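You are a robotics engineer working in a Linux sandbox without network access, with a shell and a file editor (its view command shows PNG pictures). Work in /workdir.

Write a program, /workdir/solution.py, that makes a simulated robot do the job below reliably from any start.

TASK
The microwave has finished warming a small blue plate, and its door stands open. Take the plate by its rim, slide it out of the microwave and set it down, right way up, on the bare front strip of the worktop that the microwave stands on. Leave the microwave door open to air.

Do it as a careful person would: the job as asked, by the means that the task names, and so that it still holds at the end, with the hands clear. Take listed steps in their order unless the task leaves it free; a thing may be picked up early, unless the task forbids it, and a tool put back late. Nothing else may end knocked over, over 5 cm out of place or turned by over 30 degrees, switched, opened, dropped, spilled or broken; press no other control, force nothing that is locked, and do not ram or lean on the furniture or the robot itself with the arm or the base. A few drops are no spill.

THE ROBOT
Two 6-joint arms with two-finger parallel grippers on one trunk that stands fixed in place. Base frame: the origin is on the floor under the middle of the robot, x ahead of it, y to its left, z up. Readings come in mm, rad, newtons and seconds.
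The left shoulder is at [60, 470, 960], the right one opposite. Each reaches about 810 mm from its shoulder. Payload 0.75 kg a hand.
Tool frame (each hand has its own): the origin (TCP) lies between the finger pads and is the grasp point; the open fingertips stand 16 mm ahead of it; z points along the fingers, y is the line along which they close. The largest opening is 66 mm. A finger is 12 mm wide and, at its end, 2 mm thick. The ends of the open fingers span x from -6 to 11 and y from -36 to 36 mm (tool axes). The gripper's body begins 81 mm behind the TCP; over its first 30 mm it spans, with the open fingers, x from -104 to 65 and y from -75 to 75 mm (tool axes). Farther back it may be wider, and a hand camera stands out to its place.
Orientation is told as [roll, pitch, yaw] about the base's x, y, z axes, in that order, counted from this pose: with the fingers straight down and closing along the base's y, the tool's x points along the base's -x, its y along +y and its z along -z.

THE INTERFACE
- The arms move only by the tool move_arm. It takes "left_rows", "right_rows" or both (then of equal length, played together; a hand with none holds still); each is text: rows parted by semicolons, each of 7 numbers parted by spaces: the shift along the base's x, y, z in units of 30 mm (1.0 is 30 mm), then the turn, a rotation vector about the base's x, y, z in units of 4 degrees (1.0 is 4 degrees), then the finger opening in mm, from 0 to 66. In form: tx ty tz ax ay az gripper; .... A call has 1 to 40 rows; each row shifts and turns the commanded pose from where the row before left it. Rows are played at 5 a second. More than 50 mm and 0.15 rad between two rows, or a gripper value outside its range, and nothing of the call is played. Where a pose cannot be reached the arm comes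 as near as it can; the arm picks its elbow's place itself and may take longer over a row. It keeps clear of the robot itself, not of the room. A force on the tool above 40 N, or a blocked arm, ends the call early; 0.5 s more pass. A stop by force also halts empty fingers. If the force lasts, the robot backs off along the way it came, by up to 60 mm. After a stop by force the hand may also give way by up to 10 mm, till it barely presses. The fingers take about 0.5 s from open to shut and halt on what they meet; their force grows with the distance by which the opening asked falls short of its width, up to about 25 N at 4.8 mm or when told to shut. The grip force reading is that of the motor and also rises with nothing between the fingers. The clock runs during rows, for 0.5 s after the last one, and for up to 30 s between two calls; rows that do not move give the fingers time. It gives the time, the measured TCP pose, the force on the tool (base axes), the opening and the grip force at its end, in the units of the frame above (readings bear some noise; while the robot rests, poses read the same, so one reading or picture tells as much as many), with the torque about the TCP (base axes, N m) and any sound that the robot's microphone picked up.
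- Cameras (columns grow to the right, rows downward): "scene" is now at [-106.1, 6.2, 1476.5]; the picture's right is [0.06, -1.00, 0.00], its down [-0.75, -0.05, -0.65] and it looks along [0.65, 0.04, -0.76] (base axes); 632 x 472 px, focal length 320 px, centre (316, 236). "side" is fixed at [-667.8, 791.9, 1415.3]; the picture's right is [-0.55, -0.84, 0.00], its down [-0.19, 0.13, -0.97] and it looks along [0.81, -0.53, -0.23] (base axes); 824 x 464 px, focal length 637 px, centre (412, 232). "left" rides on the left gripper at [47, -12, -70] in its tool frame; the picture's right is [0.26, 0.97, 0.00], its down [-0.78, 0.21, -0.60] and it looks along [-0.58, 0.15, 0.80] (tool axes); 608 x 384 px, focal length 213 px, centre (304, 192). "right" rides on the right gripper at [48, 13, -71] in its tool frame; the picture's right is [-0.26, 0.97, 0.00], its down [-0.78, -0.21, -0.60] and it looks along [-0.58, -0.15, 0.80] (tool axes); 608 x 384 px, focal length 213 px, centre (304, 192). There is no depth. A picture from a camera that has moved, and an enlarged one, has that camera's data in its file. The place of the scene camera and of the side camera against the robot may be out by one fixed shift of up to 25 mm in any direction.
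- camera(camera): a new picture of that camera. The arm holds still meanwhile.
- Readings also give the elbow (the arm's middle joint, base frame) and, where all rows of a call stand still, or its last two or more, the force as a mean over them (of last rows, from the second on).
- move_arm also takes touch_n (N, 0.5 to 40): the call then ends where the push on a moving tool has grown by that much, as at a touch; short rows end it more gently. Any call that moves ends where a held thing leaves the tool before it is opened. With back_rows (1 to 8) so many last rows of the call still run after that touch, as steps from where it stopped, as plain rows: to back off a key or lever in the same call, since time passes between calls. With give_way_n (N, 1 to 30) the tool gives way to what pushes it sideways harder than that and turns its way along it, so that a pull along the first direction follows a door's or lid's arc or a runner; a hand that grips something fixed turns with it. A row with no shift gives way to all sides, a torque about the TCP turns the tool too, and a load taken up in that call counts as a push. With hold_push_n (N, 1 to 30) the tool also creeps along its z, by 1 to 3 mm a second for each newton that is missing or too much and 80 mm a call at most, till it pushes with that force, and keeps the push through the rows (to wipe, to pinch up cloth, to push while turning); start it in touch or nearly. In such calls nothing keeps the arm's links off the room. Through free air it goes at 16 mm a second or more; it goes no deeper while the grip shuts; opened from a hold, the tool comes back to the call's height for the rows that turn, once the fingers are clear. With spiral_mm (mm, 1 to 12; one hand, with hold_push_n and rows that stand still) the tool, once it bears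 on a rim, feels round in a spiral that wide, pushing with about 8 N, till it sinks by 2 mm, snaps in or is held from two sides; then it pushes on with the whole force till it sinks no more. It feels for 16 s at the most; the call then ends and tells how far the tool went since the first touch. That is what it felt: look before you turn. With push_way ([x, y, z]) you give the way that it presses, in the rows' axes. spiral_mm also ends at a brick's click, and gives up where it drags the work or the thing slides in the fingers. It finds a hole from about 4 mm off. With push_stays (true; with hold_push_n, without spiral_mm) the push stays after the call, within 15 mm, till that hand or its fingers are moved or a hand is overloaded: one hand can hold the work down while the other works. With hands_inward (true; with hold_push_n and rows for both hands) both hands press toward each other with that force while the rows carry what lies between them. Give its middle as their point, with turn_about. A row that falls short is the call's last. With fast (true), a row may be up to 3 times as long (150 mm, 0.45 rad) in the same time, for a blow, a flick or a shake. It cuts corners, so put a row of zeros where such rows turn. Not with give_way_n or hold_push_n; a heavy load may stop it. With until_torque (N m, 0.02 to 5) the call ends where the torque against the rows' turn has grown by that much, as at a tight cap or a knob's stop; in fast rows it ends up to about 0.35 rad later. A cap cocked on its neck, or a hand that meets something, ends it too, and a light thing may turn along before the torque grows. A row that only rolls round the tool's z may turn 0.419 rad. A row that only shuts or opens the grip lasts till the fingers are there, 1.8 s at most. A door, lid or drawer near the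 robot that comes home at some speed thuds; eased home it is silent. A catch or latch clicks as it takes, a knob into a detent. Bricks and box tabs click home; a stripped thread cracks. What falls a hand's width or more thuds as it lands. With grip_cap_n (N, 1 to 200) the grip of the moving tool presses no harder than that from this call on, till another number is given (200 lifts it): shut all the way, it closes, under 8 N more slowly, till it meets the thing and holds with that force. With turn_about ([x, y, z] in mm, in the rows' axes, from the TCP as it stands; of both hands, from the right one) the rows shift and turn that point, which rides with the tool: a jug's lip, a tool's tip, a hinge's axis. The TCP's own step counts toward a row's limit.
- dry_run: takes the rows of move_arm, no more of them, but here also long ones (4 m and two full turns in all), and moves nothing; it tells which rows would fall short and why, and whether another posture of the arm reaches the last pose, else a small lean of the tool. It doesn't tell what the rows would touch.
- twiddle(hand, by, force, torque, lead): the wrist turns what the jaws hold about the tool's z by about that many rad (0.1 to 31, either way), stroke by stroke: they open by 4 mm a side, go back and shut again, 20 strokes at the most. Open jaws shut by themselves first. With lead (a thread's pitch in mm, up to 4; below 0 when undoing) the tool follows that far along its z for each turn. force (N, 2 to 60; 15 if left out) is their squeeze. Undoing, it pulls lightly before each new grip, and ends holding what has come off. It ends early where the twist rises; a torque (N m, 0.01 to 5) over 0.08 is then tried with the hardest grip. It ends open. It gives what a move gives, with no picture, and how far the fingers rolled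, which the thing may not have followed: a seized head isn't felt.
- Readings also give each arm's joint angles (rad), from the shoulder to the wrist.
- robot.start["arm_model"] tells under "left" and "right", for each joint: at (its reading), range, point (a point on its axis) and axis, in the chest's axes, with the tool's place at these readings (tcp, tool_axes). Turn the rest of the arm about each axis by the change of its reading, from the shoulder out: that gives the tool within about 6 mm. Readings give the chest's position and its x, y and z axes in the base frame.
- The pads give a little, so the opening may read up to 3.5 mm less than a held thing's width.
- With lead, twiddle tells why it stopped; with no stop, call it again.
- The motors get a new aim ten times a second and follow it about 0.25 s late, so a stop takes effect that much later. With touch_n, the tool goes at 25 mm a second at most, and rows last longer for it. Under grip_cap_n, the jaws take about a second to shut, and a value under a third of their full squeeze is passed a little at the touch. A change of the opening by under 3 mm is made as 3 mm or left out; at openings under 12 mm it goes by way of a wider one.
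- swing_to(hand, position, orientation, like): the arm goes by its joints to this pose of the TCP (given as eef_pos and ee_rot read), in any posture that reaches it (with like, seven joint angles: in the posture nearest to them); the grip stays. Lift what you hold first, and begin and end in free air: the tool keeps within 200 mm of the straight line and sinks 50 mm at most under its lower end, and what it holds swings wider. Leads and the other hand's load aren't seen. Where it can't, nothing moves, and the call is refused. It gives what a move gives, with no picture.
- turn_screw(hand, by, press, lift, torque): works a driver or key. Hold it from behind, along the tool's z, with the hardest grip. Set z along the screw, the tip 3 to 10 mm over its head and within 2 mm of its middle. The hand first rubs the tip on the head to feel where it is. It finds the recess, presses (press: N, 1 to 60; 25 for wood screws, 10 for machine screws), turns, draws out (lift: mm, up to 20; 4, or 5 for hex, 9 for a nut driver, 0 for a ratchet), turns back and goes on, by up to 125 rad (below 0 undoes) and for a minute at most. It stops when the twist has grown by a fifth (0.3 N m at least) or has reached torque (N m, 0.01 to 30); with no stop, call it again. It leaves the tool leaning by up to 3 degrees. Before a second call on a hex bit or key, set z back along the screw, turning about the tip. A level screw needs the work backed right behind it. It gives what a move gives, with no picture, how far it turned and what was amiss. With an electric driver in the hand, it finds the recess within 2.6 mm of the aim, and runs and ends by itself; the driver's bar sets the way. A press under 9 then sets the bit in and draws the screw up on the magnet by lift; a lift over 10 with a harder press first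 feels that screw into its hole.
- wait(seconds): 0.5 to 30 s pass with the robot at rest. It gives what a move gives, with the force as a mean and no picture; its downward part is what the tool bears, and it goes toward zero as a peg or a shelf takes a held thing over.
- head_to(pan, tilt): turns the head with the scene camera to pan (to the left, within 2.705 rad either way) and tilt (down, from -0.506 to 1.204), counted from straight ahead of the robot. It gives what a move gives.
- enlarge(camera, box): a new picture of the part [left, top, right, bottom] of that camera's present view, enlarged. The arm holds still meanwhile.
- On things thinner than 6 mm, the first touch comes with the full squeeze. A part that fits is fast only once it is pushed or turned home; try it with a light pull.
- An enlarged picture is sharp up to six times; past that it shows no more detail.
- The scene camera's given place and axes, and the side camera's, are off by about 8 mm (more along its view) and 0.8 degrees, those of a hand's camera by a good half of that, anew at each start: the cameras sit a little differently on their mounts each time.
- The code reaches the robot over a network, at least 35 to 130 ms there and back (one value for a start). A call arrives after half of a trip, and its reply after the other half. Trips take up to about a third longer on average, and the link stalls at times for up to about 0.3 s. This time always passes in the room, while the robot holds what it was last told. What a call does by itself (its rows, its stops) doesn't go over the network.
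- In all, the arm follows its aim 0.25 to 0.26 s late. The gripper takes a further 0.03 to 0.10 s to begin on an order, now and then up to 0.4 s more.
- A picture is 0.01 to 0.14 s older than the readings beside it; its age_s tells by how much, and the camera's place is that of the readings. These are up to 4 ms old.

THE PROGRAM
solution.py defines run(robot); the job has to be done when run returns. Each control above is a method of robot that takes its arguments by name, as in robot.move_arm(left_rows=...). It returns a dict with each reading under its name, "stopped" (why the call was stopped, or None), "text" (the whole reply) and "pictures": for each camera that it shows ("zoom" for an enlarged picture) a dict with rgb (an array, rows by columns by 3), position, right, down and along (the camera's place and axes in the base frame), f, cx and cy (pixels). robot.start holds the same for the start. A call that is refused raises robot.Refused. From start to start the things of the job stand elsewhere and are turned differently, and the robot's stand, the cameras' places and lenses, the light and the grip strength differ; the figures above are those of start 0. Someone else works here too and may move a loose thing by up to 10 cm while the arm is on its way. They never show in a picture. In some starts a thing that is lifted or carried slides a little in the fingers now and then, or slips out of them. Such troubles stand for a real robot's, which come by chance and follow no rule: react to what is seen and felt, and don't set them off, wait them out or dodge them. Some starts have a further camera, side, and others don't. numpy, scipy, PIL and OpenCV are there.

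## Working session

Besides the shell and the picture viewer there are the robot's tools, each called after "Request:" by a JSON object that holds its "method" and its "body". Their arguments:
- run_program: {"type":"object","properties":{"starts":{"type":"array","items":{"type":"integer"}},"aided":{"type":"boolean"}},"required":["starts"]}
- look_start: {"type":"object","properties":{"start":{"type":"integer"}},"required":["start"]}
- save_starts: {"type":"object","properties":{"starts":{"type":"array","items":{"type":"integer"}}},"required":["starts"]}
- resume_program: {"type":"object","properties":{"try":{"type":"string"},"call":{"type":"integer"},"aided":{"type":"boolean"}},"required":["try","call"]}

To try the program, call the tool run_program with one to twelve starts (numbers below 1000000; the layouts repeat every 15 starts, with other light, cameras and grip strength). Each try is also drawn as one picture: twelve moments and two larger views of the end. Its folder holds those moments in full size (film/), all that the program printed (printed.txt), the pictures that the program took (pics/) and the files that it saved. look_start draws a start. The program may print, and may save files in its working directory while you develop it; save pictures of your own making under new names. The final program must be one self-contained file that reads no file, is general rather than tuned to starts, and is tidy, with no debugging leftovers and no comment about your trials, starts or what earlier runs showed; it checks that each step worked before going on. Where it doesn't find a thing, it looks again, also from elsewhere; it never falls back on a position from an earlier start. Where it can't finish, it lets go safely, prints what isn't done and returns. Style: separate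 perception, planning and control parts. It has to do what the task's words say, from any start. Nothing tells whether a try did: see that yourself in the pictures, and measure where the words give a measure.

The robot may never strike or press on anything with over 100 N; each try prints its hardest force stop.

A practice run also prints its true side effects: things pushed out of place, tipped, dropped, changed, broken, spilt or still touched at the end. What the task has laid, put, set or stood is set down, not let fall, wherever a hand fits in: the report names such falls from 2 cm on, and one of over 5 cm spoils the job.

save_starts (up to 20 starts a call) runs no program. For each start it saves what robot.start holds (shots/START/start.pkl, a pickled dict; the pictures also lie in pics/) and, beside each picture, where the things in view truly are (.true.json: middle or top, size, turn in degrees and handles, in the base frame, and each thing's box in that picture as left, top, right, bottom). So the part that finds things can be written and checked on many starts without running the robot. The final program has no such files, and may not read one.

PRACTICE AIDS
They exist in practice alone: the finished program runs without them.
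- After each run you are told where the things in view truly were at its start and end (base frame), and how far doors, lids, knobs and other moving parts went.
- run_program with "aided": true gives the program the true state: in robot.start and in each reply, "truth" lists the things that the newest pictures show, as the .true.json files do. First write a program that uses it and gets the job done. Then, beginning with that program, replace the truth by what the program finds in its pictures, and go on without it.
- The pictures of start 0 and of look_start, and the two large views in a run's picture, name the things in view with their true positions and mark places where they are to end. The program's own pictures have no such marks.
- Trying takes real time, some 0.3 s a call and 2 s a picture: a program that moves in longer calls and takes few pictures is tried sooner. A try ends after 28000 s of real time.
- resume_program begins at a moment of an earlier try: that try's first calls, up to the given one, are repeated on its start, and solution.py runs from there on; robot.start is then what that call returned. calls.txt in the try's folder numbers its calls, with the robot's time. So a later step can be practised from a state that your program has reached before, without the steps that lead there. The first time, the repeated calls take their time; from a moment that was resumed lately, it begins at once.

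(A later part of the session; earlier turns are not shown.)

```bash
cd /workdir && cat src/d_ctrl.py; cat wrap.py
```

```text
# -------------------------------------------------------------------------------------- control

SHUT = 1.2      # the fingers read less than this with nothing between them


class Arm:
    """Moves the left arm to poses as its readings tell them."""

    # Friction holds a joint until its aim leads it by this much.
    DEAD_BAND = np.radians([0.12, 0.95, 0.0, 0.4, 0.0, 0.0, 0.0])

    def __init__(self, robot):
        self.robot, self.reading = robot, robot.start
        self.kinematics = Kinematics(robot.start)
        self.asked_opening = min(self.opening, 66)
        self.lead = np.zeros(7)

    @property
    def pose(self):
        axes = Rotation.from_euler("xyz", self.reading["left_ee_rot"]).as_matrix() @ np.diag([-1, 1, -1])
        return frame(self.reading["left_eef_pos"], axes)

    @property
    def joints(self):
        return self.kinematics.solve(self.pose, np.array(self.reading["left_joint angles"]))

    @property
    def opening(self):
        return self.reading["left_opening"]

    def follow(self, poses, openings=None, **options):
        """One row for each pose, with the aim of each joint set ahead by its dead band."""
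        openings = np.broadcast_to(self.asked_opening if openings is None else openings, len(poses))
        joints, rows = self.joints, []

        def aim(pose):
            return self.kinematics.pose(joints + self.lead) @ inv(self.kinematics.pose(joints)) @ pose

        last = aim(self.pose)
        for pose, opening in zip(poses, openings):
            before, joints = joints, self.kinematics.solve(pose, joints)
            self.lead = np.clip(self.lead + 10 * (joints - before), -self.DEAD_BAND, self.DEAD_BAND)
            for target in between(last, aim(pose), 45, 8):
                shift, rotation = difference(last, target)
                rows.append(" ".join(f"{value:.4f}" for value in (*shift / 30, *rotation / 4, opening)))
                last = target
        self.asked_opening = openings[-1]
        for first in range(0, len(rows), 40):
            self.accept(self.robot.move_arm(left_rows=";".join(rows[first:first + 40]), **options))

    def accept(self, reading):
        self.reading = reading
        if reading["stopped"]:
            self.lead = np.zeros(7)
            raise Setback(f"the arm was stopped: {reading['stopped']}")

    def go(self, target, step=20.0, within=2.0, opening=None):
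        """Straight to the target, step mm a row, and again while the soft joints leave it short."""
        for _ in range(4):
            self.follow(between(self.pose, target, step, step / 4), opening)
            if near(self.pose, target, within, within / 2):
                return
            if not near(self.pose, target, 30, 8):
                break
        if not near(self.pose, target, within + 5, within / 2 + 2):
            raise Setback("the arm did not get to its aim")

    def bend(self, joints, opening=None):
        start = self.joints
        count = int(abs(joints - start).max() / 0.09) + 1
        self.follow([self.kinematics.pose(q) for q in np.linspace(start, joints, count + 1)[1:]], opening)

    def swing(self, target, like):
        """By the joints, for a way on which the wrist bends over to its other side."""
        angles = Rotation.from_matrix(target[:3, :3] @ np.diag([-1, 1, -1])).as_euler("xyz")
        before = self.joints
        self.accept(self.robot.swing_to(hand="left", position=target[:3, 3].tolist(),
                                        orientation=angles.tolist(), like=like.tolist()))
        self.lead = np.sign(self.joints - before) * self.DEAD_BAND
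        if not near(self.pose, target, 30, 8):
            raise Setback("the arm did not get to its aim")

    def grip(self, *openings):
        self.follow([self.pose] * len(openings), openings)


class Job:
    """Runs the steps. Poses are in the oven frame."""

    RAISED = np.array([-0.15, -0.55, 0.0, 1.28, 0.0, 1.92, 1.57])

    def __init__(self, robot):
        self.robot, self.arm = robot, Arm(robot)
        self.planner = self.plate = self.hold = self.fingers = None
        self.scene_to_oven = self.overview = None
        self.misreading = (np.zeros(3), np.zeros(3))

    # Where the hand is: its reading, less the error that the cameras last showed.

    def as_read(self, hand):
        return moved(self.planner.oven @ hand, *self.misreading)

    def hand(self):
        return inv(self.planner.oven) @ moved(self.arm.pose, *np.negative(self.misreading))

    def hand_is_at(self, hand):
        self.misreading = difference(self.planner.oven @ hand, self.arm.pose)

    def go(self, hand, **how):
        self.arm.go(self.as_read(hand), **how)

    def holds_plate(self):
        return self.hold is not None and self.arm.opening > SHUT

    # Looking.

    def close_view(self, point, radius):
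        reply = self.robot.enlarge(camera="scene", box=self.overview.box_round(np.array(point), radius))
        return View(reply["pictures"]["zoom"], self.scene_to_oven)

    def free_hand(self):
        """Lifts the hand above the door, which it may straddle or touch. If it catches, the lift is
        tried aslant. The hand leans and draws in as far as wrist and elbow need."""
        for slant in ((0, 0), (-40, 0), (0, -30), (30, 0), (0, 30), (-30, -30)):
            start = self.arm.pose
            outward = (start[:3, 3] - self.arm.kinematics.shoulder) * (1, 1, 0)
            reach, rise = norm(outward), max(1255 - start[2, 3], 35)
            shift = (*slant, rise) - outward / reach * max(reach - 400, 0)
            lean = np.cross(outward / reach, (0, 0, 8 + 0.15 * rise))
            try:
                return self.arm.follow(between(start, moved(start, shift, lean), rise / 9, 4))
            except Setback as setback:
                print(f"Setback: {setback}")
        raise Setback("the hand is caught where it started")

    def raise_arm(self):
        """Up and out of the head camera's way; it turns sideways only once it is high."""
        self.free_hand()
        upright = self.RAISED.copy()
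        upright[[0, 6]] = self.arm.joints[[0, 6]]
        self.arm.bend(upright)
        self.arm.bend(self.RAISED, 40)

    def survey(self):
        for pan, head_tilt in ((0.5, 0.65), (0.75, 0.6), (0.25, 0.7), (0.55, 0.45), (0.0, 0.6), (1.0, 0.7)):
            self.robot.head_to(pan=pan, tilt=head_tilt)
            picture = self.robot.camera(camera="scene")["pictures"]["scene"]
            self.overview, self.scene_to_oven = View(picture), np.eye(4)
            ahead = frame((self.overview.pose @ frame((0, 0, 950)))[:3, 3])
            oven = find_oven(self.overview, ahead, (120, 180, 50, 0.5, 0.5, 5), 7)
            if oven is not None:
                view = self.close_view((oven @ frame((0, -60, 150)))[:3, 3], 340)
                oven = find_oven(view, oven, (20, 20, 20, 1, 1, 2), 8)
            if oven is None:
                continue
            self.overview, self.scene_to_oven = View(picture, inv(oven)), inv(oven)
            strip = self.close_view((-150, -50, 0), 340)
            edge = find_worktop_edge(strip)
            if edge is not None:
                self.planner = Planner(self.arm.kinematics, level(oven[:3, 3], heading(oven[:3, 0])),
                                       edge, find_clutter(strip, edge))
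                return
        raise Setback("the open microwave and its worktop were not found")

    def locate_plate(self):
        """Finds the loose plate, first in close views and then in wider ones."""
        places = resting_places(*(TURNTABLE_MIDDLE[:2] if self.plate is None else self.plate[:2, 3]))
        for radius in (180, 280):
            for guess, spread in places:
                plate = find_plate(self.close_view(guess[:3, 3], radius), guess, spread)
                if plate is not None:
                    self.plate = plate
                    return
        raise Setback("the head camera did not find the plate")

    def locate_hand(self):
        """Ties the hand to the plate by the hand camera, whose own place the fingers tell."""
        picture = self.robot.camera(camera="left")["pictures"]["left"]
        to_tool, hand = inv(self.arm.pose), self.hand()
        fingers = find_fingers(View(picture, to_tool), self.arm.opening)
        if fingers is not None:
            self.fingers = fingers
        if self.fingers is not None:
            to_tool = inv(self.fingers) @ to_tool
        seen = find_plate(View(picture, hand @ to_tool), self.plate, (25, 25, 18, 3, 3))
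        if seen is not None:
            self.hand_is_at(self.plate @ inv(seen) @ hand)
        return seen is not None

    def locate_held_plate(self):
        """Finds how the plate now sits in the fingers."""
        if not self.holds_plate():
            raise Setback("the plate left the fingers")
        self.plate = self.hand() @ inv(self.hold)
        seen = find_plate(self.close_view(self.plate[:3, 3], 140), self.plate, (10, 8, 8, 3, 5))
        if seen is not None:
            self.plate, self.hold = seen, inv(seen) @ self.hand()
        return seen is not None

    # Acting.

    def come_down(self):
        high, low = (self.as_read(pose) for pose in self.planner.way_down(self.plate))
        joints = self.arm.kinematics.solve(low, WRIST_UP)
        self.arm.bend(np.r_[joints[0], self.RAISED[1:]])
        self.arm.go(high, step=25, within=20)
        self.arm.swing(low, joints)

    def approach(self):
        """Comes up to the rim, until a new look shows the plate still where the hand aimed."""
        self.locate_hand()
        grasp = self.planner.grasp(self.plate)
        back, up = (75, 30) if self.fingers is None else (55, 25)
        for _ in range(8):
            self.go(grasp_pose(self.plate, grasp, back, up), step=15, opening=grasp.opening)
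            before = self.plate
            self.locate_plate()
            if not near(before, self.plate, 5, 3):
                grasp = self.planner.grasp(self.plate)
            if not self.locate_hand() or self.fingers is None:
                back, up = (55, 25) if back != 55 else (45, 45)
            elif near(self.hand(), grasp_pose(self.plate, grasp, 42, 8), 7, 3):
                return grasp
            else:
                back, up = 42, 8
        raise Setback("the hand could not be lined up with the rim")

    def pick(self):
        grasp = self.approach()
        target = grasp_pose(self.plate, grasp)
        self.go(grasp_pose(self.plate, grasp, 18, 3), step=8, within=2.5, opening=grasp.opening)
        self.go(target, step=6, within=2.0)
        misreading = self.misreading
        if self.locate_hand() and not near(self.hand(), target, 9, 4):
            self.misreading = misreading
            raise Setback("the plate moved away from the fingers")
        self.arm.grip(*np.arange(grasp.opening - 6, 12, -6), 0, 0, 0)
        if not SHUT < self.arm.opening < 12:
            raise Setback("the fingers missed the rim")
        self.plate, self.hold = self.hand() @ inv(HOLD), HOLD

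    def carry(self, way):
        hands = [self.arm.pose]
        for plate in way:
            hands += between(hands[-1], self.as_read(plate @ self.hold), 20, 3)
        self.arm.follow(hands[1:])
        return self.locate_held_plate()

    def touch_down(self, gap, doubt):
        """Lowers the hand by gap, give or take doubt, the last part in small steps until something
        holds it back. Gives by how much it then lags."""
        lowest, lag = self.arm.pose[2, 3] - gap - doubt, 0.0
        if gap > doubt + 10:
            self.arm.go(moved(self.arm.pose, (0, 0, doubt + 7 - gap)), step=6, within=4)
        while lag < 3 and self.arm.pose[2, 3] - lag > lowest:
            before = self.arm.pose
            self.arm.follow([moved(before, (0, 0, -3))])
            lag = max(0.0, lag + self.arm.pose[2, 3] - before[2, 3] + 2.4)
        return lag

    def set_down(self, doubt):
        """The hand eases off before it opens, to leave the lower finger room."""
        lying = frame((*self.plate[:2, 3], self.hand()[2, 3] - self.hold[2, 3]))
        lag = self.touch_down(gap_under(lying), doubt)
        self.arm.follow([moved(self.arm.pose, (0, 0, lag + 3))])
        self.hold = None
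        self.arm.grip(15, 15, 15)

    def bring_out(self, most_slide):
        """Each leg is planned for how the plate then sits in the fingers. If it has slid by the
        front of the turntable, it is set down there to be taken anew."""
        spot = self.planner.place(self.plate)
        self.carry(self.planner.way_out(self.plate, spot, self.hold)[:1])
        inside = list(filter(on_turntable, self.planner.way_out(self.plate, spot, self.hold)))
        if inside and self.slide() < most_slide:
            self.carry(inside)
        if inside and self.slide() >= most_slide:
            self.set_down(doubt=TURNTABLE_LIP)
            raise Setback("the plate slid in the fingers")
        seen = self.carry(self.planner.way_out(self.plate, spot, self.hold))
        self.set_down(doubt=0 if seen else 15)

    def slide(self):
        return norm(self.hold[:2, 3]) - norm(HOLD[:2, 3])

    def drag_off_sill(self):
        """The near rim of a leaning plate lies on the worktop, where no finger gets under it."""
        hand, shift = self.planner.drag(self.plate)
        above = moved(hand, (0, 0, 70))
        self.go(moved(self.hand(), (0, 0, max(above[2, 3] - self.hand()[2, 3], 0))), within=15, opening=0)
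        self.go(above, within=4)
        if self.touch_down(70, doubt=18) < 3:
            raise Setback("the fingertips did not feel the plate")
        start = self.arm.pose
        self.arm.follow(between(start, moved(start, shift), 5, 1), hold_push_n=6, push_way=[0, 0, -1])
        self.arm.go(moved(self.arm.pose, (0, 0, 45)), step=6, within=15)

    def draw_off(self):
        """Takes the empty hand away from the plate, if it is there."""
        if self.hold is not None:
            self.plate, self.hold = self.hand() @ inv(self.hold), None
        if SHUT < self.arm.opening < 14:
            self.arm.grip(15, 15, 15)
        offset = self.hand()[:3, 3] - self.plate[:3, 3]
        if norm(offset[:2]) < PLATE_RADIUS + 20 and offset[2] < 50:
            off, up = retreat(self.hand())
            self.go(off, step=8, within=12, opening=np.clip(self.arm.opening, 0, 66))
            self.go(up, within=15)

    def plate_is_placed(self):
        lies_flat = abs(self.plate[2, 3] - PLATE_HEIGHT) < 6 and tilt(self.plate) < 4
        return lies_flat and self.planner.on_strip(self.plate)

    def attempt(self, most_slide):
        """Does what comes next in the state found. Tells whether the plate was seen in its place."""
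        if self.holds_plate():
            self.locate_held_plate()
        else:
            self.draw_off()
            self.locate_plate()
            if self.plate_is_placed():
                return True
            if leans_on_sill(self.plate):
                self.drag_off_sill()
                return False
            self.pick()
        self.bring_out(most_slide)
        return False

    def do(self):
        self.raise_arm()
        self.survey()
        self.locate_plate()
        self.come_down()
        for count in range(12):
            try:
                if self.attempt(most_slide=7 + 2 * count):
                    return
            except Setback as setback:
                print(f"Setback: {setback}")
        raise Setback("too many attempts failed")

    def leave(self):
        """Ends with the hand empty and clear."""
        if self.holds_plate():
            self.locate_held_plate()
            self.set_down(doubt=20)
        if self.plate is not None:
            self.draw_off()
            self.go(moved(self.hand(), (0, 0, max(130 - self.hand()[2, 3], 0))), within=20)


def run(robot):
    job = Job(robot)
    for step, aim in ((job.do, "setting the plate on the worktop"), (job.leave, "taking the hand clear")):
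        try:
            step()
            print(f"Done: {aim}.")
        except (Setback, robot.Refused) as reason:
            print(f"NOT done: {aim} ({reason}).")


# ---- development wrapper
import pickle as _pk, traceback as _tb, time as _time
np.set_printoptions(precision=1,suppress=True,linewidth=200)
_LOG=[];_TXT=[];_JOB=[]
def _say(*a): _TXT.append(' '.join(str(x) for x in a))
def _ypr(H): return np.r_[H[:3,3],heading(H[:3,2]),-np.degrees(np.arcsin(H[2,2])),np.degrees(np.arcsin(H[2,0]))]
def _pl(P): return np.r_[P[:3,3],np.degrees(P[:2,2])]
class _W:
    def __init__(s,r):
        s.r=r;s.start=r.start;s.Refused=r.Refused;_LOG.append(('start',r.start));s.O=None;s.tr(r.start)
    def tr(s,r):
        for t in r.get('truth',[]):
            if t['name']=='left worktop': s.O=np.array([t['top'][0]+80,t['top'][1]+988,900.])
        for t in r.get('truth',[]):
            if t['name']=='side plate' and s.O is not None: return 'TRUE %s %s'%(np.array(t['centre'])+[0,0,12]-s.O,t.get('tilt'))
        return ''
    def __getattr__(s,n):
        def f(**k):
            r=getattr(s.r,n)(**k);_LOG.append((n,r))
            if 'left_eef_pos' in r:
                H=frame(r['left_eef_pos'],Rotation.from_euler('xyz',r['left_ee_rot']).as_matrix()@np.diag([-1,1,-1]))
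                j=_JOB[0] if _JOB else None
                if j and j.planner: H=inv(j.planner.oven)@moved(H,*np.negative(j.misreading))
                extra=[l for l in r['text'].split('\n') if not l.startswith(('left_','right_','chest','head','clock','left joints allow','truth'))]
                _say(len(_LOG)-1,n[:4],k.get('left_rows','').count(';')+1,_ypr(H),'F',np.round(r['left_ft_force']).astype(int),'g',r['left_opening'],round(r['left_finger_force']),'q',np.round(r['left_joint angles'][4:6],2).tolist(),r['stopped'] or '',' '.join(extra)[:200],s.tr(r))
            else: s.t=s.tr(r)
            return r
        return f
_fit=Outline.best
def _fit2(s,view,*a):
    r=_fit(s,view,*a);_fit2.q='q %.2f/%.2f'%(r[2].sum()/max(1,r[1].sum()),r[2].mean());_LOG[-1][1].setdefault('fits',[]).append((view.pose,a[1],a[2],r[0],view.project(apply(r[0],s.points)),r[1],r[2]));return r
Outline.best=_fit2
def _hook(cls,n,after):
    o=getattr(cls,n)
    def f(s,*a,**k):
        if after is None: _say('>>',n)
        try: r=o(s,*a,**k)
        except Setback as e: _say('!!',n,e);raise
        if after: _say('  ',len(_LOG)-1,n,*after(s,r))
        return r
    setattr(cls,n,f)
_hook(Job,'__init__',lambda s,r:[_JOB.insert(0,s)])
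_hook(Job,'survey',lambda s,r:[s.planner.oven[:3,3],round(s.planner.edge),len(s.planner.clutter),s.planner.clutter[abs(s.planner.clutter[:,1]+10)<150][::20].tolist()])
_hook(Job,'locate_plate',lambda s,r:[_pl(s.plate),_fit2.q,s.robot.t])
_hook(Job,'locate_held_plate',lambda s,r:[r,_pl(s.plate),_fit2.q,'hold',_ypr(s.hold),s.robot.t])
_hook(Job,'locate_hand',lambda s,r:[r,_ypr(s.hand()),_fit2.q,'mis',np.r_[s.misreading],'fing',None if s.fingers is None else s.fingers[:3,3],s.robot.t])
_hook(Planner,'grasp',lambda s,r:[np.array(r)])
_hook(Planner,'place',lambda s,r:[r[:3,3],round(heading(r[:3,0]))])
for _n in ('set_down','drag_off_sill'): _hook(Job,_n,None)
_run=run
def run(robot):
    t=_time.process_time()
    try: _run(_W(robot))
    except Exception: _say(_tb.format_exc());print(_tb.format_exc()[-300:])
    finally:
        _say('cpu',round(_time.process_time()-t,1));_pk.dump(_LOG,open('log.pkl','wb'));open('trace.txt','w').write('\n'.join(_TXT)+'\n')
```

Request:
{"method": "run_program", "body": {"starts": [21,24,36,39,40,43,54,57,73,11], "aided": true}}

```text
start 21: the program ran to its end; ended at 50 s after 41 calls; force stops 0; side effects: none; picture: runs/021_start21/film.png
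truly, at the start (base frame, mm): side plate middle [768.0, 373.0, 964.0], turned -61.0 degrees; left worktop top [530.0, -600.0, 900.0], turned -90.0 degrees; microwave door middle [398.0, 602.0, 1051.0], turned to 100.0 degrees (shut 0.0, open 100.0); soda maker head middle [499.0, -204.0, 1221.0], slid to 0.5 (shut 0.0, open 78.0); soda bottle middle [490.0, -204.0, 1010.0], turned -90.0 degrees; soda maker middle [540.0, -204.0, 1085.0], turned -90.0 degrees; sponge middle [500.0, 700.0, 916.0]; soda maker gas button middle [602.0, -204.0, 1273.0], slid to -0.0 (shut 0.0, open 3.0); slice of bread middle [509.0, 1.0, 921.0]; microwave time dial middle [573.0, 152.0, 1057.0], turned to 0.0 degrees (shut 0.0, open 330.0); bread board middle [510.0, 1.0, 907.0], turned -90.0 degrees; milk jug middle [520.0, -470.0, 950.0], turned -90.0 degrees; microwave stop button middle [582.0, 174.0, 949.0], slid to -0.0 (shut 0.0, open 2.0); microwave start button middle [582.0, 130.0, 949.0], slid to -0.0 (shut 0.0, open 2.0); microwave turntable middle [779.0, 388.0, 948.0], turned to 0.0 degrees (shut 0.0, open 90.0)
truly, at the end (base frame, mm): side plate middle [493.0, 381.0, 912.0], turned -58.0 degrees; left worktop top [530.0, -600.0, 900.0], turned -90.0 degrees; soda maker head middle [499.0, -204.0, 1221.0], slid to 0.5 (shut 0.0, open 78.0); microwave door middle [398.0, 602.0, 1051.0], turned to 100.0 degrees (shut 0.0, open 100.0); soda bottle middle [490.0, -204.0, 1010.0], turned -90.0 degrees; microwave stop button middle [582.0, 174.0, 949.0], slid to -0.0 (shut 0.0, open 2.0); microwave time dial middle [573.0, 152.0, 1057.0], turned to 0.0 degrees (shut 0.0, open 330.0); soda maker middle [540.0, -204.0, 1085.0], turned -90.0 degrees; microwave start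 button middle [582.0, 130.0, 949.0], slid to -0.0 (shut 0.0, open 2.0); soda maker gas button middle [602.0, -204.0, 1273.0], slid to -0.0 (shut 0.0, open 3.0); china cupboard drawer middle [610.0, 267.0, 761.0], slid to 0.0 (shut 0.0, open 414.0); slice of bread middle [509.0, 1.0, 921.0]; sponge middle [500.0, 700.0, 916.0]; bread board middle [510.0, 1.0, 907.0], turned -90.0 degrees; milk jug middle [520.0, -470.0, 950.0], turned -90.0 degrees; microwave turntable middle [779.0, 388.0, 948.0], turned to 0.0 degrees (shut 0.0, open 90.0)
truly, parts that move: microwave door turns from 0 (shut) to 100 (open) degrees: 100 at the start, 100 to 100 on the way, 100 at the end; soda maker head slides from 0 (shut) to 78 (open) mm: 0.5 at the start, 0.5 to 0.5 on the way, 0.5 at the end; soda maker gas button slides from 0 (shut) to 3 (open) mm: -0 at the start, -0 to -0 on the way, -0 at the end; microwave time dial turns from 0 (shut) to 330 (open) degrees: 0 at the start, 0 to 0 on the way, 0 at the end; microwave stop button slides from 0 (shut) to 2 (open) mm: -0 at the start, -0 to -0 on the way, -0 at the end; microwave start button slides from 0 (shut) to 2 (open) mm: -0 at the start, -0 to -0 on the way, -0 at the end; microwave turntable turns from 0 (shut) to 90 (open) degrees: 0 at the start, 0 to 0 on the way, 0 at the end; china cupboard drawer slides from 0 (shut) to 414 (open) mm: 0 at the start, 0 to 0 on the way, 0 at the end
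Done: setting the plate on the worktop.
Done: taking the hand clear.

start 24: the program ran to its end; ended at 52 s after 42 calls; force stops 0; side effects: none; picture: runs/021_start24/film.png
truly, at the start (base frame, mm): side plate middle [760.0, 509.0, 964.0], turned 6.0 degrees; left worktop top [530.0, -500.0, 900.0], turned -90.0 degrees; microwave door middle [398.0, 702.0, 1051.0], turned to 100.0 degrees (shut 0.0, open 100.0); soda maker head middle [499.0, -202.0, 1221.0], slid to 0.5 (shut 0.0, open 78.0); soda bottle middle [490.0, -202.0, 1010.0], turned -90.0 degrees; sponge middle [500.0, 800.0, 916.0]; soda maker middle [540.0, -202.0, 1085.0], turned -90.0 degrees; slice of bread middle [509.0, 3.0, 921.0]; soda maker gas button middle [602.0, -202.0, 1273.0], slid to -0.0 (shut 0.0, open 3.0); bread board middle [510.0, 3.0, 907.0], turned -90.0 degrees; milk jug middle [520.0, -370.0, 950.0], turned -90.0 degrees
truly, at the end (base frame, mm): side plate middle [496.0, 506.0, 912.0], turned 11.0 degrees; left worktop top [530.0, -500.0, 900.0], turned -90.0 degrees; microwave door middle [398.0, 702.0, 1051.0], turned to 100.0 degrees (shut 0.0, open 100.0); soda maker head middle [499.0, -202.0, 1221.0], slid to 0.5 (shut 0.0, open 78.0); microwave stop button middle [582.0, 274.0, 949.0], slid to -0.0 (shut 0.0, open 2.0); microwave time dial middle [573.0, 252.0, 1057.0], turned to 0.0 degrees (shut 0.0, open 330.0); soda bottle middle [490.0, -202.0, 1010.0], turned -90.0 degrees; microwave start button middle [582.0, 230.0, 949.0], slid to -0.0 (shut 0.0, open 2.0); soda maker middle [540.0, -202.0, 1085.0], turned -90.0 degrees; china cupboard drawer middle [610.0, 367.0, 761.0], slid to 0.0 (shut 0.0, open 414.0); slice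 of bread middle [509.0, 3.0, 921.0]; soda maker gas button middle [602.0, -202.0, 1273.0], slid to -0.0 (shut 0.0, open 3.0); bread board middle [510.0, 3.0, 907.0], turned -90.0 degrees; sponge middle [500.0, 800.0, 916.0]; microwave turntable middle [779.0, 488.0, 948.0], turned to -0.1 degrees (shut 0.0, open 90.0); milk jug middle [520.0, -370.0, 950.0], turned -90.0 degrees
truly, parts that move: microwave door turns from 0 (shut) to 100 (open) degrees: 100 at the start, 100 to 100 on the way, 100 at the end; soda maker head slides from 0 (shut) to 78 (open) mm: 0.5 at the start, 0.5 to 0.5 on the way, 0.5 at the end; soda maker gas button slides from 0 (shut) to 3 (open) mm: -0 at the start, -0 to -0 on the way, -0 at the end; microwave time dial turns from 0 (shut) to 330 (open) degrees: 0 at the start, 0 to 0 on the way, 0 at the end; microwave stop button slides from 0 (shut) to 2 (open) mm: -0 at the start, -0 to -0 on the way, -0 at the end; microwave start button slides from 0 (shut) to 2 (open) mm: -0 at the start, -0 to -0 on the way, -0 at the end; microwave turntable turns from 0 (shut) to 90 (open) degrees: 0 at the start, -0.1 to 0 on the way, -0.1 at the end; china cupboard drawer slides from 0 (shut) to 414 (open) mm: 0 at the start, 0 to 0 on the way, 0 at the end
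Done: setting the plate on the worktop.
Done: taking the hand clear.

start 36: the program ran to its end; ended at 53 s after 44 calls; force stops 0; side effects: none; picture: runs/021_start36/film.png
truly, at the start (base frame, mm): side plate middle [768.0, 373.0, 964.0], turned -61.0 degrees; left worktop top [530.0, -600.0, 900.0], turned -90.0 degrees; microwave door middle [398.0, 601.0, 1051.0], turned to 100.0 degrees (shut 0.0, open 100.0); soda maker head middle [499.0, -204.0, 1221.0], slid to 0.5 (shut 0.0, open 78.0); soda bottle middle [490.0, -204.0, 1010.0], turned -90.0 degrees; soda maker middle [540.0, -204.0, 1085.0], turned -90.0 degrees; sponge middle [500.0, 700.0, 916.0]; soda maker gas button middle [602.0, -204.0, 1273.0], slid to -0.0 (shut 0.0, open 3.0); slice of bread middle [509.0, 1.0, 921.0]; bread board middle [510.0, 1.0, 907.0], turned -90.0 degrees; milk jug middle [520.0, -470.0, 950.0], turned -90.0 degrees; microwave time dial middle [573.0, 151.0, 1057.0], turned to 0.0 degrees (shut 0.0, open 330.0); toaster browning dial middle [672.0, -34.0, 938.0], turned to 100.0 degrees (shut 0.0, open 250.0)
truly, at the end (base frame, mm): side plate middle [490.0, 380.0, 912.0], turned -57.0 degrees; left worktop top [530.0, -600.0, 900.0], turned -90.0 degrees; soda maker head middle [499.0, -204.0, 1221.0], slid to 0.5 (shut 0.0, open 78.0); soda bottle middle [490.0, -204.0, 1010.0], turned -90.0 degrees; microwave door middle [398.0, 601.0, 1051.0], turned to 100.0 degrees (shut 0.0, open 100.0); soda maker middle [540.0, -204.0, 1085.0], turned -90.0 degrees; microwave time dial middle [573.0, 151.0, 1057.0], turned to 0.0 degrees (shut 0.0, open 330.0); microwave stop button middle [582.0, 173.0, 949.0], slid to -0.0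 (shut 0.0, open 2.0); soda maker gas button middle [602.0, -204.0, 1273.0], slid to -0.0 (shut 0.0, open 3.0); slice of bread middle [509.0, 1.0, 921.0]; bread board middle [510.0, 1.0, 907.0], turned -90.0 degrees; microwave start button middle [582.0, 129.0, 949.0], slid to -0.0 (shut 0.0, open 2.0); sponge middle [500.0, 700.0, 916.0]; milk jug middle [520.0, -470.0, 950.0], turned -90.0 degrees; china cupboard drawer middle [610.0, 267.0, 761.0], slid to 0.0 (shut 0.0, open 414.0); toaster browning dial middle [672.0, -34.0, 938.0], turned to 100.0 degrees (shut 0.0, open 250.0)
truly, parts that move: microwave door turns from 0 (shut) to 100 (open) degrees: 100 at the start, 100 to 100 on the way, 100 at the end; soda maker head slides from 0 (shut) to 78 (open) mm: 0.5 at the start, 0.5 to 0.5 on the way, 0.5 at the end; soda maker gas button slides from 0 (shut) to 3 (open) mm: -0 at the start, -0 to -0 on the way, -0 at the end; microwave time dial turns from 0 (shut) to 330 (open) degrees: 0 at the start, 0 to 0 on the way, 0 at the end; toaster browning dial turns from 0 (shut) to 250 (open) degrees: 100 at the start, 100 to 100 on the way, 100 at the end; microwave stop button slides from 0 (shut) to 2 (open) mm: -0 at the start, -0 to -0 on the way, -0 at the end; microwave start button slides from 0 (shut) to 2 (open) mm: -0 at the start, -0 to -0 on the way, -0 at the end; microwave turntable turns from 0 (shut) to 90 (open) degrees: 0 at the start, 0 to 0 on the way, 0 at the end
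Done: setting the plate on the worktop.
Done: taking the hand clear.

start 39: the program ran to its end; ended at 54 s after 46 calls; force stops 0; side effects: none; picture: runs/021_start39/film.png
truly, at the start (base frame, mm): side plate middle [760.0, 509.0, 964.0], turned 6.0 degrees; left worktop top [530.0, -500.0, 900.0], turned -90.0 degrees; microwave door middle [398.0, 702.0, 1051.0], turned to 100.0 degrees (shut 0.0, open 100.0); soda maker head middle [499.0, -202.0, 1221.0], slid to 0.5 (shut 0.0, open 78.0); soda bottle middle [490.0, -202.0, 1010.0], turned -90.0 degrees; sponge middle [500.0, 800.0, 916.0]; slice of bread middle [509.0, 3.0, 921.0]; soda maker middle [540.0, -202.0, 1085.0], turned -90.0 degrees; bread board middle [510.0, 3.0, 907.0], turned -90.0 degrees; soda maker gas button middle [602.0, -202.0, 1273.0], slid to -0.0 (shut 0.0, open 3.0); milk jug middle [520.0, -370.0, 950.0], turned -90.0 degrees
truly, at the end (base frame, mm): side plate middle [498.0, 510.0, 912.0], turned 11.0 degrees; left worktop top [530.0, -500.0, 900.0], turned -90.0 degrees; microwave door middle [398.0, 702.0, 1051.0], turned to 100.0 degrees (shut 0.0, open 100.0); soda maker head middle [499.0, -202.0, 1221.0], slid to 0.5 (shut 0.0, open 78.0); microwave stop button middle [582.0, 274.0, 949.0], slid to -0.0 (shut 0.0, open 2.0); microwave time dial middle [573.0, 252.0, 1057.0], turned to 0.0 degrees (shut 0.0, open 330.0); soda bottle middle [490.0, -202.0, 1010.0], turned -90.0 degrees; microwave start button middle [582.0, 230.0, 949.0], slid to -0.0 (shut 0.0, open 2.0); slice of bread middle [509.0, 3.0, 921.0]; soda maker middle [540.0, -202.0, 1085.0], turned -90.0 degrees; bread board middle [510.0, 3.0, 907.0], turned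 -90.0 degrees; china cupboard drawer middle [610.0, 367.0, 761.0], slid to 0.0 (shut 0.0, open 414.0); sponge middle [500.0, 800.0, 916.0]; soda maker gas button middle [602.0, -202.0, 1273.0], slid to -0.0 (shut 0.0, open 3.0); microwave turntable middle [779.0, 488.0, 948.0], turned to -0.0 degrees (shut 0.0, open 90.0); milk jug middle [520.0, -370.0, 950.0], turned -90.0 degrees
truly, parts that move: microwave door turns from 0 (shut) to 100 (open) degrees: 100 at the start, 100 to 100 on the way, 100 at the end; soda maker head slides from 0 (shut) to 78 (open) mm: 0.5 at the start, 0.5 to 0.5 on the way, 0.5 at the end; soda maker gas button slides from 0 (shut) to 3 (open) mm: -0 at the start, -0 to -0 on the way, -0 at the end; microwave time dial turns from 0 (shut) to 330 (open) degrees: 0 at the start, 0 to 0 on the way, 0 at the end; microwave stop button slides from 0 (shut) to 2 (open) mm: -0 at the start, -0 to -0 on the way, -0 at the end; microwave start button slides from 0 (shut) to 2 (open) mm: -0 at the start, -0 to -0 on the way, -0 at the end; microwave turntable turns from 0 (shut) to 90 (open) degrees: 0 at the start, 0 to 0 on the way, -0 at the end; china cupboard drawer slides from 0 (shut) to 414 (open) mm: 0 at the start, 0 to 0 on the way, 0 at the end
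Done: setting the plate on the worktop.
Done: taking the hand clear.

start 40: the program ran to its end; ended at 59 s after 45 calls; force stops 0; side effects: none; picture: runs/021_start40/film.png
truly, at the start (base frame, mm): side plate middle [716.0, 375.0, 964.0], turned 96.0 degrees; left worktop top [480.0, -650.0, 900.0], turned -90.0 degrees; microwave door middle [348.0, 552.0, 1051.0], turned to 100.0 degrees (shut 0.0, open 100.0); sponge middle [450.0, 650.0, 916.0]; soda maker head middle [449.0, -348.0, 1221.0], slid to 0.6 (shut 0.0, open 78.0); soda bottle middle [440.0, -348.0, 1010.0], turned -90.0 degrees; soda maker middle [490.0, -348.0, 1085.0], turned -90.0 degrees; slice of bread middle [459.0, -143.0, 921.0]; soda maker gas button middle [552.0, -348.0, 1273.0], slid to -0.0 (shut 0.0, open 3.0); bread board middle [460.0, -143.0, 907.0], turned -90.0 degrees; milk jug middle [470.0, -520.0, 950.0], turned -90.0 degrees; toaster browning dial middle [622.0, -178.0, 938.0], turned to 100.0 degrees (shut 0.0, open 250.0); microwave time dial middle [523.0, 101.0, 1057.0], turned to 0.0 degrees (shut 0.0, open 330.0); toaster cancel button middle [625.0, -118.0, 938.0], slid to -0.0 (shut 0.0, open 2.0)
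truly, at the end (base frame, mm): side plate middle [439.0, 342.0, 912.0], turned 95.0 degrees; left worktop top [480.0, -650.0, 900.0], turned -90.0 degrees; soda maker head middle [449.0, -348.0, 1221.0], slid to 0.6 (shut 0.0, open 78.0); microwave door middle [348.0, 552.0, 1051.0], turned to 100.0 degrees (shut 0.0, open 100.0); soda bottle middle [440.0, -348.0, 1010.0], turned -90.0 degrees; soda maker middle [490.0, -348.0, 1085.0], turned -90.0 degrees; slice of bread middle [459.0, -143.0, 921.0]; soda maker gas button middle [552.0, -348.0, 1273.0], slid to -0.0 (shut 0.0, open 3.0); bread board middle [460.0, -143.0, 907.0], turned -90.0 degrees; microwave time dial middle [523.0, 101.0, 1057.0], turned to 0.0 degrees (shut 0.0, open 330.0); microwave stop button middle [532.0, 124.0, 949.0], slid to -0.0 (shut 0.0, open 2.0); microwave start button middle [532.0, 79.0, 949.0], slid to -0.0 (shut 0.0, open 2.0); sponge middle [450.0, 650.0, 916.0]; china cupboard drawer middle [560.0, 217.0, 761.0], slid to 0.0 (shut 0.0, open 414.0); milk jug middle [470.0, -520.0, 950.0], turned -90.0 degrees; toaster browning dial middle [622.0, -178.0, 938.0], turned to 100.0 degrees (shut 0.0, open 250.0)
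truly, parts that move: microwave door turns from 0 (shut) to 100 (open) degrees: 100 at the start, 100 to 100 on the way, 100 at the end; soda maker head slides from 0 (shut) to 78 (open) mm: 0.6 at the start, 0.6 to 0.6 on the way, 0.6 at the end; soda maker gas button slides from 0 (shut) to 3 (open) mm: -0 at the start, -0 to -0 on the way, -0 at the end; toaster browning dial turns from 0 (shut) to 250 (open) degrees: 100 at the start, 100 to 100 on the way, 100 at the end; microwave time dial turns from 0 (shut) to 330 (open) degrees: 0 at the start, 0 to 0 on the way, 0 at the end; toaster cancel button slides from 0 (shut) to 2 (open) mm: -0 at the start, -0 to -0 on the way, -0 at the end; microwave stop button slides from 0 (shut) to 2 (open) mm: -0 at the start, -0 to -0 on the way, -0 at the end; microwave start button slides from 0 (shut) to 2 (open) mm: -0 at the start, -0 to -0 on the way, -0 at the end
Done: setting the plate on the worktop.
Done: taking the hand clear.

start 43: the program ran to its end; ended at 54 s after 40 calls; force stops 0; side effects: none; picture: runs/021_start43/film.png
truly, at the start (base frame, mm): side plate middle [729.0, 416.0, 964.0], turned -175.0 degrees; left worktop top [480.0, -600.0, 900.0], turned -90.0 degrees; soda maker head middle [449.0, -280.0, 1221.0], slid to 0.5 (shut 0.0, open 78.0); microwave time dial middle [523.0, 152.0, 1057.0], turned to 0.0 degrees (shut 0.0, open 330.0); soda bottle middle [440.0, -280.0, 1010.0], turned -90.0 degrees; slice of bread middle [459.0, -75.0, 921.0]; bread board middle [460.0, -75.0, 907.0], turned -90.0 degrees; microwave start button middle [532.0, 130.0, 949.0], slid to -0.0 (shut 0.0, open 2.0); microwave stop button middle [532.0, 174.0, 949.0], slid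 to -0.0 (shut 0.0, open 2.0); soda maker middle [490.0, -280.0, 1085.0], turned -90.0 degrees; soda maker gas button middle [552.0, -280.0, 1273.0], slid to -0.0 (shut 0.0, open 3.0); toaster cancel button middle [625.0, -50.0, 938.0], slid to -0.0 (shut 0.0, open 2.0); toaster browning dial middle [622.0, -110.0, 938.0], turned to 100.0 degrees (shut 0.0, open 250.0); milk jug middle [470.0, -470.0, 950.0], turned -90.0 degrees
truly, at the end (base frame, mm): side plate middle [445.0, 412.0, 912.0], turned -171.0 degrees; left worktop top [480.0, -600.0, 900.0], turned -90.0 degrees; microwave door middle [348.0, 602.0, 1051.0], turned to 100.0 degrees (shut 0.0, open 100.0); soda maker head middle [449.0, -280.0, 1221.0], slid to 0.5 (shut 0.0, open 78.0); soda bottle middle [440.0, -280.0, 1010.0], turned -90.0 degrees; slice of bread middle [459.0, -75.0, 921.0]; microwave stop button middle [532.0, 174.0, 949.0], slid to -0.0 (shut 0.0, open 2.0); microwave time dial middle [523.0, 152.0, 1057.0], turned to 0.0 degrees (shut 0.0, open 330.0); bread board middle [460.0, -75.0, 907.0], turned -90.0 degrees; microwave start button middle [532.0, 130.0, 949.0], slid to -0.0 (shut 0.0, open 2.0); soda maker middle [490.0, -280.0, 1085.0], turned -90.0 degrees; soda maker gas button middle [552.0, -280.0, 1273.0], slid to -0.0 (shut 0.0, open 3.0); sponge middle [450.0, 700.0, 916.0]; china cupboard drawer middle [560.0, 267.0, 761.0], slid to 0.0 (shut 0.0, open 414.0); toaster browning dial middle [622.0, -110.0, 938.0], turned to 100.0 degrees (shut 0.0, open 250.0); microwave turntable middle [728.0, 388.0, 948.0], turned to -0.2 degrees (shut 0.0, open 90.0)
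truly, parts that move: soda maker head slides from 0 (shut) to 78 (open) mm: 0.5 at the start, 0.5 to 0.5 on the way, 0.5 at the end; microwave time dial turns from 0 (shut) to 330 (open) degrees: 0 at the start, 0 to 0 on the way, 0 at the end; microwave start button slides from 0 (shut) to 2 (open) mm: -0 at the start, -0 to -0 on the way, -0 at the end; microwave stop button slides from 0 (shut) to 2 (open) mm: -0 at the start, -0 to -0 on the way, -0 at the end; soda maker gas button slides from 0 (shut) to 3 (open) mm: -0 at the start, -0 to -0 on the way, -0 at the end; toaster cancel button slides from 0 (shut) to 2 (open) mm: -0 at the start, -0 to -0 on the way, -0 at the end; toaster browning dial turns from 0 (shut) to 250 (open) degrees: 100 at the start, 100 to 100 on the way, 100 at the end; microwave door turns from 0 (shut) to 100 (open) degrees: 100 at the start, 100 to 100 on the way, 100 at the end
Done: setting the plate on the worktop.
Done: taking the hand clear.

start 54: the program ran to its end; ended at 53 s after 41 calls; force stops 0; side effects: none; picture: runs/021_start54/film.png
truly, at the start (base frame, mm): side plate middle [760.0, 509.0, 964.0], turned 6.0 degrees; left worktop top [530.0, -500.0, 900.0], turned -90.0 degrees; microwave door middle [398.0, 702.0, 1051.0], turned to 100.0 degrees (shut 0.0, open 100.0); soda maker head middle [499.0, -202.0, 1221.0], slid to 0.5 (shut 0.0, open 78.0); soda bottle middle [490.0, -202.0, 1010.0], turned -90.0 degrees; sponge middle [500.0, 800.0, 916.0]; slice of bread middle [509.0, 3.0, 921.0]; soda maker middle [540.0, -202.0, 1085.0], turned -90.0 degrees; bread board middle [510.0, 3.0, 907.0], turned -90.0 degrees; soda maker gas button middle [602.0, -202.0, 1273.0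], slid to -0.0 (shut 0.0, open 3.0); milk jug middle [520.0, -370.0, 950.0], turned -90.0 degrees
truly, at the end (base frame, mm): side plate middle [491.0, 459.0, 912.0], turned 7.0 degrees; left worktop top [530.0, -500.0, 900.0], turned -90.0 degrees; microwave time dial middle [573.0, 252.0, 1057.0], turned to 0.0 degrees (shut 0.0, open 330.0); microwave stop button middle [582.0, 274.0, 949.0], slid to -0.0 (shut 0.0, open 2.0); soda maker head middle [499.0, -202.0, 1221.0], slid to 0.5 (shut 0.0, open 78.0); soda bottle middle [490.0, -202.0, 1010.0], turned -90.0 degrees; microwave door middle [398.0, 702.0, 1051.0], turned to 100.0 degrees (shut 0.0, open 100.0); microwave start button middle [582.0, 230.0, 949.0], slid to -0.0 (shut 0.0, open 2.0); slice of bread middle [509.0, 3.0, 921.0]; soda maker middle [540.0, -202.0, 1085.0], turned -90.0 degrees; bread board middle [510.0, 3.0, 907.0], turned -90.0 degrees; china cupboard drawer middle [610.0, 367.0, 761.0], slid to 0.0 (shut 0.0, open 414.0); soda maker gas button middle [602.0, -202.0, 1273.0], slid to -0.0 (shut 0.0, open 3.0); milk jug middle [520.0, -370.0, 950.0], turned -90.0 degrees; sponge middle [500.0, 800.0, 916.0]; microwave turntable middle [779.0, 488.0, 948.0], turned to 0.1 degrees (shut 0.0, open 90.0)
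truly, parts that move: microwave door turns from 0 (shut) to 100 (open) degrees: 100 at the start, 100 to 100 on the way, 100 at the end; soda maker head slides from 0 (shut) to 78 (open) mm: 0.5 at the start, 0.5 to 0.5 on the way, 0.5 at the end; soda maker gas button slides from 0 (shut) to 3 (open) mm: -0 at the start, -0 to -0 on the way, -0 at the end; microwave time dial turns from 0 (shut) to 330 (open) degrees: 0 at the start, 0 to 0 on the way, 0 at the end; microwave stop button slides from 0 (shut) to 2 (open) mm: -0 at the start, -0 to -0 on the way, -0 at the end; microwave start button slides from 0 (shut) to 2 (open) mm: -0 at the start, -0 to -0 on the way, -0 at the end; microwave turntable turns from 0 (shut) to 90 (open) degrees: 0 at the start, 0 to 0.1 on the way, 0.1 at the end; china cupboard drawer slides from 0 (shut) to 414 (open) mm: 0 at the start, 0 to 0 on the way, 0 at the end
Done: setting the plate on the worktop.
Done: taking the hand clear.

start 57: the program ran to its end; ended at 55 s after 42 calls; force stops 0; side effects: none; picture: runs/021_start57/film.png
truly, at the start (base frame, mm): side plate middle [724.0, 331.0, 964.0], turned 109.0 degrees; left worktop top [480.0, -650.0, 900.0], turned -90.0 degrees; soda maker head middle [449.0, -366.0, 1221.0], slid to 0.5 (shut 0.0, open 78.0); soda bottle middle [440.0, -366.0, 1010.0], turned -90.0 degrees; microwave time dial middle [523.0, 101.0, 1057.0], turned to 0.0 degrees (shut 0.0, open 330.0); soda maker middle [490.0, -366.0, 1085.0], turned -90.0 degrees; slice of bread middle [459.0, -161.0, 921.0]; bread board middle [460.0, -161.0, 907.0], turned -90.0 degrees; soda maker gas button middle [552.0, -366.0, 1273.0], slid to -0.0 (shut 0.0, open 3.0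); microwave start button middle [532.0, 79.0, 949.0], slid to -0.0 (shut 0.0, open 2.0); microwave stop button middle [532.0, 124.0, 949.0], slid to -0.0 (shut 0.0, open 2.0); milk jug middle [470.0, -520.0, 950.0], turned -90.0 degrees; toaster browning dial middle [622.0, -196.0, 938.0], turned to 100.0 degrees (shut 0.0, open 250.0); toaster lever middle [731.0, -166.0, 1026.0], slid to -0.0 (shut 0.0, open 76.0)
truly, at the end (base frame, mm): side plate middle [445.0, 332.0, 912.0], turned 110.0 degrees; left worktop top [480.0, -650.0, 900.0], turned -90.0 degrees; soda maker head middle [449.0, -366.0, 1221.0], slid to 0.5 (shut 0.0, open 78.0); soda bottle middle [440.0, -366.0, 1010.0], turned -90.0 degrees; microwave door middle [348.0, 552.0, 1051.0], turned to 100.0 degrees (shut 0.0, open 100.0); soda maker middle [490.0, -366.0, 1085.0], turned -90.0 degrees; slice of bread middle [459.0, -161.0, 921.0]; bread board middle [460.0, -161.0, 907.0], turned -90.0 degrees; microwave stop button middle [532.0, 124.0, 949.0], slid to -0.0 (shut 0.0, open 2.0); soda maker gas button middle [552.0, -366.0, 1273.0], slid to -0.0 (shut 0.0, open 3.0); microwave time dial middle [523.0, 101.0, 1057.0], turned to 0.0 degrees (shut 0.0, open 330.0); microwave start button middle [532.0, 79.0, 949.0], slid to -0.0 (shut 0.0, open 2.0); milk jug middle [470.0, -520.0, 950.0], turned -90.0 degrees; china cupboard drawer middle [560.0, 217.0, 761.0], slid to 0.0 (shut 0.0, open 414.0); toaster browning dial middle [622.0, -196.0, 938.0], turned to 100.0 degrees (shut 0.0, open 250.0); sponge middle [450.0, 650.0, 916.0]
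truly, parts that move: soda maker head slides from 0 (shut) to 78 (open) mm: 0.5 at the start, 0.5 to 0.5 on the way, 0.5 at the end; microwave time dial turns from 0 (shut) to 330 (open) degrees: 0 at the start, 0 to 0 on the way, 0 at the end; soda maker gas button slides from 0 (shut) to 3 (open) mm: -0 at the start, -0 to -0 on the way, -0 at the end; microwave start button slides from 0 (shut) to 2 (open) mm: -0 at the start, -0 to -0 on the way, -0 at the end; microwave stop button slides from 0 (shut) to 2 (open) mm: -0 at the start, -0 to -0 on the way, -0 at the end; toaster browning dial turns from 0 (shut) to 250 (open) degrees: 100 at the start, 100 to 100 on the way, 100 at the end; toaster lever slides from 0 (shut) to 76 (open) mm: -0 at the start, -0 to -0 on the way, -0 at the end; microwave door turns from 0 (shut) to 100 (open) degrees: 100 at the start, 100 to 100 on the way, 100 at the end
Done: setting the plate on the worktop.
Done: taking the hand clear.

start 73: the program ran to its end; ended at 81 s after 71 calls; force stops 0; side effects: none; picture: runs/021_start73/film.png
truly, at the start (base frame, mm): side plate middle [729.0, 416.0, 964.0], turned -175.0 degrees; left worktop top [480.0, -600.0, 900.0], turned -90.0 degrees; microwave door middle [348.0, 602.0, 1051.0], turned to 100.0 degrees (shut 0.0, open 100.0); soda maker head middle [449.0, -280.0, 1221.0], slid to 0.5 (shut 0.0, open 78.0); soda bottle middle [440.0, -280.0, 1010.0], turned -90.0 degrees; soda maker middle [490.0, -280.0, 1085.0], turned -90.0 degrees; sponge middle [450.0, 700.0, 916.0]; slice of bread middle [459.0, -75.0, 921.0]; bread board middle [460.0, -75.0, 907.0], turned -90.0 degrees; soda maker gas button middle [552.0, -280.0, 1273.0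], slid to -0.0 (shut 0.0, open 3.0); milk jug middle [470.0, -470.0, 950.0], turned -90.0 degrees; toaster browning dial middle [622.0, -110.0, 938.0], turned to 100.0 degrees (shut 0.0, open 250.0); toaster cancel button middle [625.0, -50.0, 938.0], slid to -0.0 (shut 0.0, open 2.0); microwave time dial middle [523.0, 152.0, 1057.0], turned to 0.0 degrees (shut 0.0, open 330.0); microwave start button middle [532.0, 130.0, 949.0], slid to -0.0 (shut 0.0, open 2.0)
truly, at the end (base frame, mm): side plate middle [440.0, 410.0, 912.0], turned -176.0 degrees; left worktop top [480.0, -600.0, 900.0], turned -90.0 degrees; soda maker head middle [449.0, -280.0, 1221.0], slid to 0.5 (shut 0.0, open 78.0); soda bottle middle [440.0, -280.0, 1010.0], turned -90.0 degrees; microwave door middle [348.0, 602.0, 1051.0], turned to 100.0 degrees (shut 0.0, open 100.0); soda maker middle [490.0, -280.0, 1085.0], turned -90.0 degrees; slice of bread middle [459.0, -75.0, 921.0]; bread board middle [460.0, -75.0, 907.0], turned -90.0 degrees; microwave stop button middle [532.0, 174.0, 949.0], slid to -0.0 (shut 0.0, open 2.0); microwave time dial middle [523.0, 152.0, 1057.0], turned to 0.0 degrees (shut 0.0, open 330.0); soda maker gas button middle [552.0, -280.0, 1273.0], slid to -0.0 (shut 0.0, open 3.0); microwave start button middle [532.0, 130.0, 949.0], slid to -0.0 (shut 0.0, open 2.0); sponge middle [450.0, 700.0, 916.0]; milk jug middle [470.0, -470.0, 950.0], turned -90.0 degrees; china cupboard drawer middle [560.0, 267.0, 761.0], slid to 0.0 (shut 0.0, open 414.0); toaster browning dial middle [622.0, -110.0, 938.0], turned to 100.0 degrees (shut 0.0, open 250.0)
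truly, parts that move: microwave door turns from 0 (shut) to 100 (open) degrees: 100 at the start, 100 to 100 on the way, 100 at the end; soda maker head slides from 0 (shut) to 78 (open) mm: 0.5 at the start, 0.5 to 0.5 on the way, 0.5 at the end; soda maker gas button slides from 0 (shut) to 3 (open) mm: -0 at the start, -0 to -0 on the way, -0 at the end; toaster browning dial turns from 0 (shut) to 250 (open) degrees: 100 at the start, 100 to 100 on the way, 100 at the end; toaster cancel button slides from 0 (shut) to 2 (open) mm: -0 at the start, -0 to -0 on the way, -0 at the end; microwave time dial turns from 0 (shut) to 330 (open) degrees: 0 at the start, 0 to 0 on the way, 0 at the end; microwave start button slides from 0 (shut) to 2 (open) mm: -0 at the start, -0 to -0 on the way, -0 at the end; microwave stop button slides from 0 (shut) to 2 (open) mm: -0 at the start, -0 to -0 on the way, -0 at the end
Setback: the plate slid in the fingers
Done: setting the plate on the worktop.
Done: taking the hand clear.

start 11: the program ran to its end; ended at 54 s after 41 calls; force stops 0; side effects: none; picture: runs/021_start11/film.png
truly, at the start (base frame, mm): side plate middle [675.0, 394.0, 964.0], turned -27.0 degrees; left worktop top [430.0, -600.0, 900.0], turned -90.0 degrees; soda maker head middle [399.0, -314.0, 1221.0], slid to 0.6 (shut 0.0, open 78.0); microwave time dial middle [473.0, 151.0, 1057.0], turned to 0.0 degrees (shut 0.0, open 330.0); soda bottle middle [390.0, -314.0, 1010.0], turned -90.0 degrees; soda maker middle [440.0, -314.0, 1085.0], turned -90.0 degrees; soda maker gas button middle [502.0, -314.0, 1273.0], slid to -0.0 (shut 0.0, open 3.0); microwave start button middle [482.0, 129.0, 949.0], slid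 to -0.0 (shut 0.0, open 2.0); slice of bread middle [409.0, -109.0, 921.0]; microwave stop button middle [482.0, 173.0, 949.0], slid to -0.0 (shut 0.0, open 2.0); bread board middle [410.0, -109.0, 907.0], turned -90.0 degrees; toaster browning dial middle [571.0, -144.0, 938.0], turned to 100.0 degrees (shut 0.0, open 250.0); milk jug middle [420.0, -470.0, 950.0], turned -90.0 degrees; toaster cancel button middle [575.0, -84.0, 938.0], slid to -0.0 (shut 0.0, open 2.0); toaster lever middle [681.0, -114.0, 1026.0], slid to -0.0 (shut 0.0, open 76.0)
truly, at the end (base frame, mm): side plate middle [402.0, 400.0, 912.0], turned -16.0 degrees; left worktop top [430.0, -600.0, 900.0], turned -90.0 degrees; soda maker head middle [399.0, -314.0, 1221.0], slid to 0.6 (shut 0.0, open 78.0); soda bottle middle [390.0, -314.0, 1010.0], turned -90.0 degrees; microwave door middle [298.0, 602.0, 1051.0], turned to 100.0 degrees (shut 0.0, open 100.0); soda maker middle [440.0, -314.0, 1085.0], turned -90.0 degrees; soda maker gas button middle [502.0, -314.0, 1273.0], slid to -0.0 (shut 0.0, open 3.0); slice of bread middle [409.0, -109.0, 921.0]; bread board middle [410.0, -109.0, 907.0], turned -90.0 degrees; microwave stop button middle [482.0, 173.0, 949.0], slid to -0.0 (shut 0.0, open 2.0); microwave time dial middle [473.0, 151.0, 1057.0], turned to 0.0 degrees (shut 0.0, open 330.0); microwave start button middle [482.0, 129.0, 949.0], slid to -0.0 (shut 0.0, open 2.0); toaster browning dial middle [571.0, -144.0, 938.0], turned to 100.0 degrees (shut 0.0, open 250.0); milk jug middle [420.0, -470.0, 950.0], turned -90.0 degrees; toaster cancel button middle [575.0, -84.0, 938.0], slid to -0.0 (shut 0.0, open 2.0); china cupboard drawer middle [510.0, 267.0, 761.0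], slid to 0.0 (shut 0.0, open 414.0)
truly, parts that move: soda maker head slides from 0 (shut) to 78 (open) mm: 0.6 at the start, 0.6 to 0.6 on the way, 0.6 at the end; microwave time dial turns from 0 (shut) to 330 (open) degrees: 0 at the start, 0 to 0 on the way, 0 at the end; soda maker gas button slides from 0 (shut) to 3 (open) mm: -0 at the start, -0 to -0 on the way, -0 at the end; microwave start button slides from 0 (shut) to 2 (open) mm: -0 at the start, -0 to -0 on the way, -0 at the end; microwave stop button slides from 0 (shut) to 2 (open) mm: -0 at the start, -0 to -0 on the way, -0 at the end; toaster browning dial turns from 0 (shut) to 250 (open) degrees: 100 at the start, 100 to 100 on the way, 100 at the end; toaster cancel button slides from 0 (shut) to 2 (open) mm: -0 at the start, -0 to -0 on the way, -0 at the end; toaster lever slides from 0 (shut) to 76 (open) mm: -0 at the start, -0 to -0 on the way, -0 at the end
Done: setting the plate on the worktop.
Done: taking the hand clear.
```

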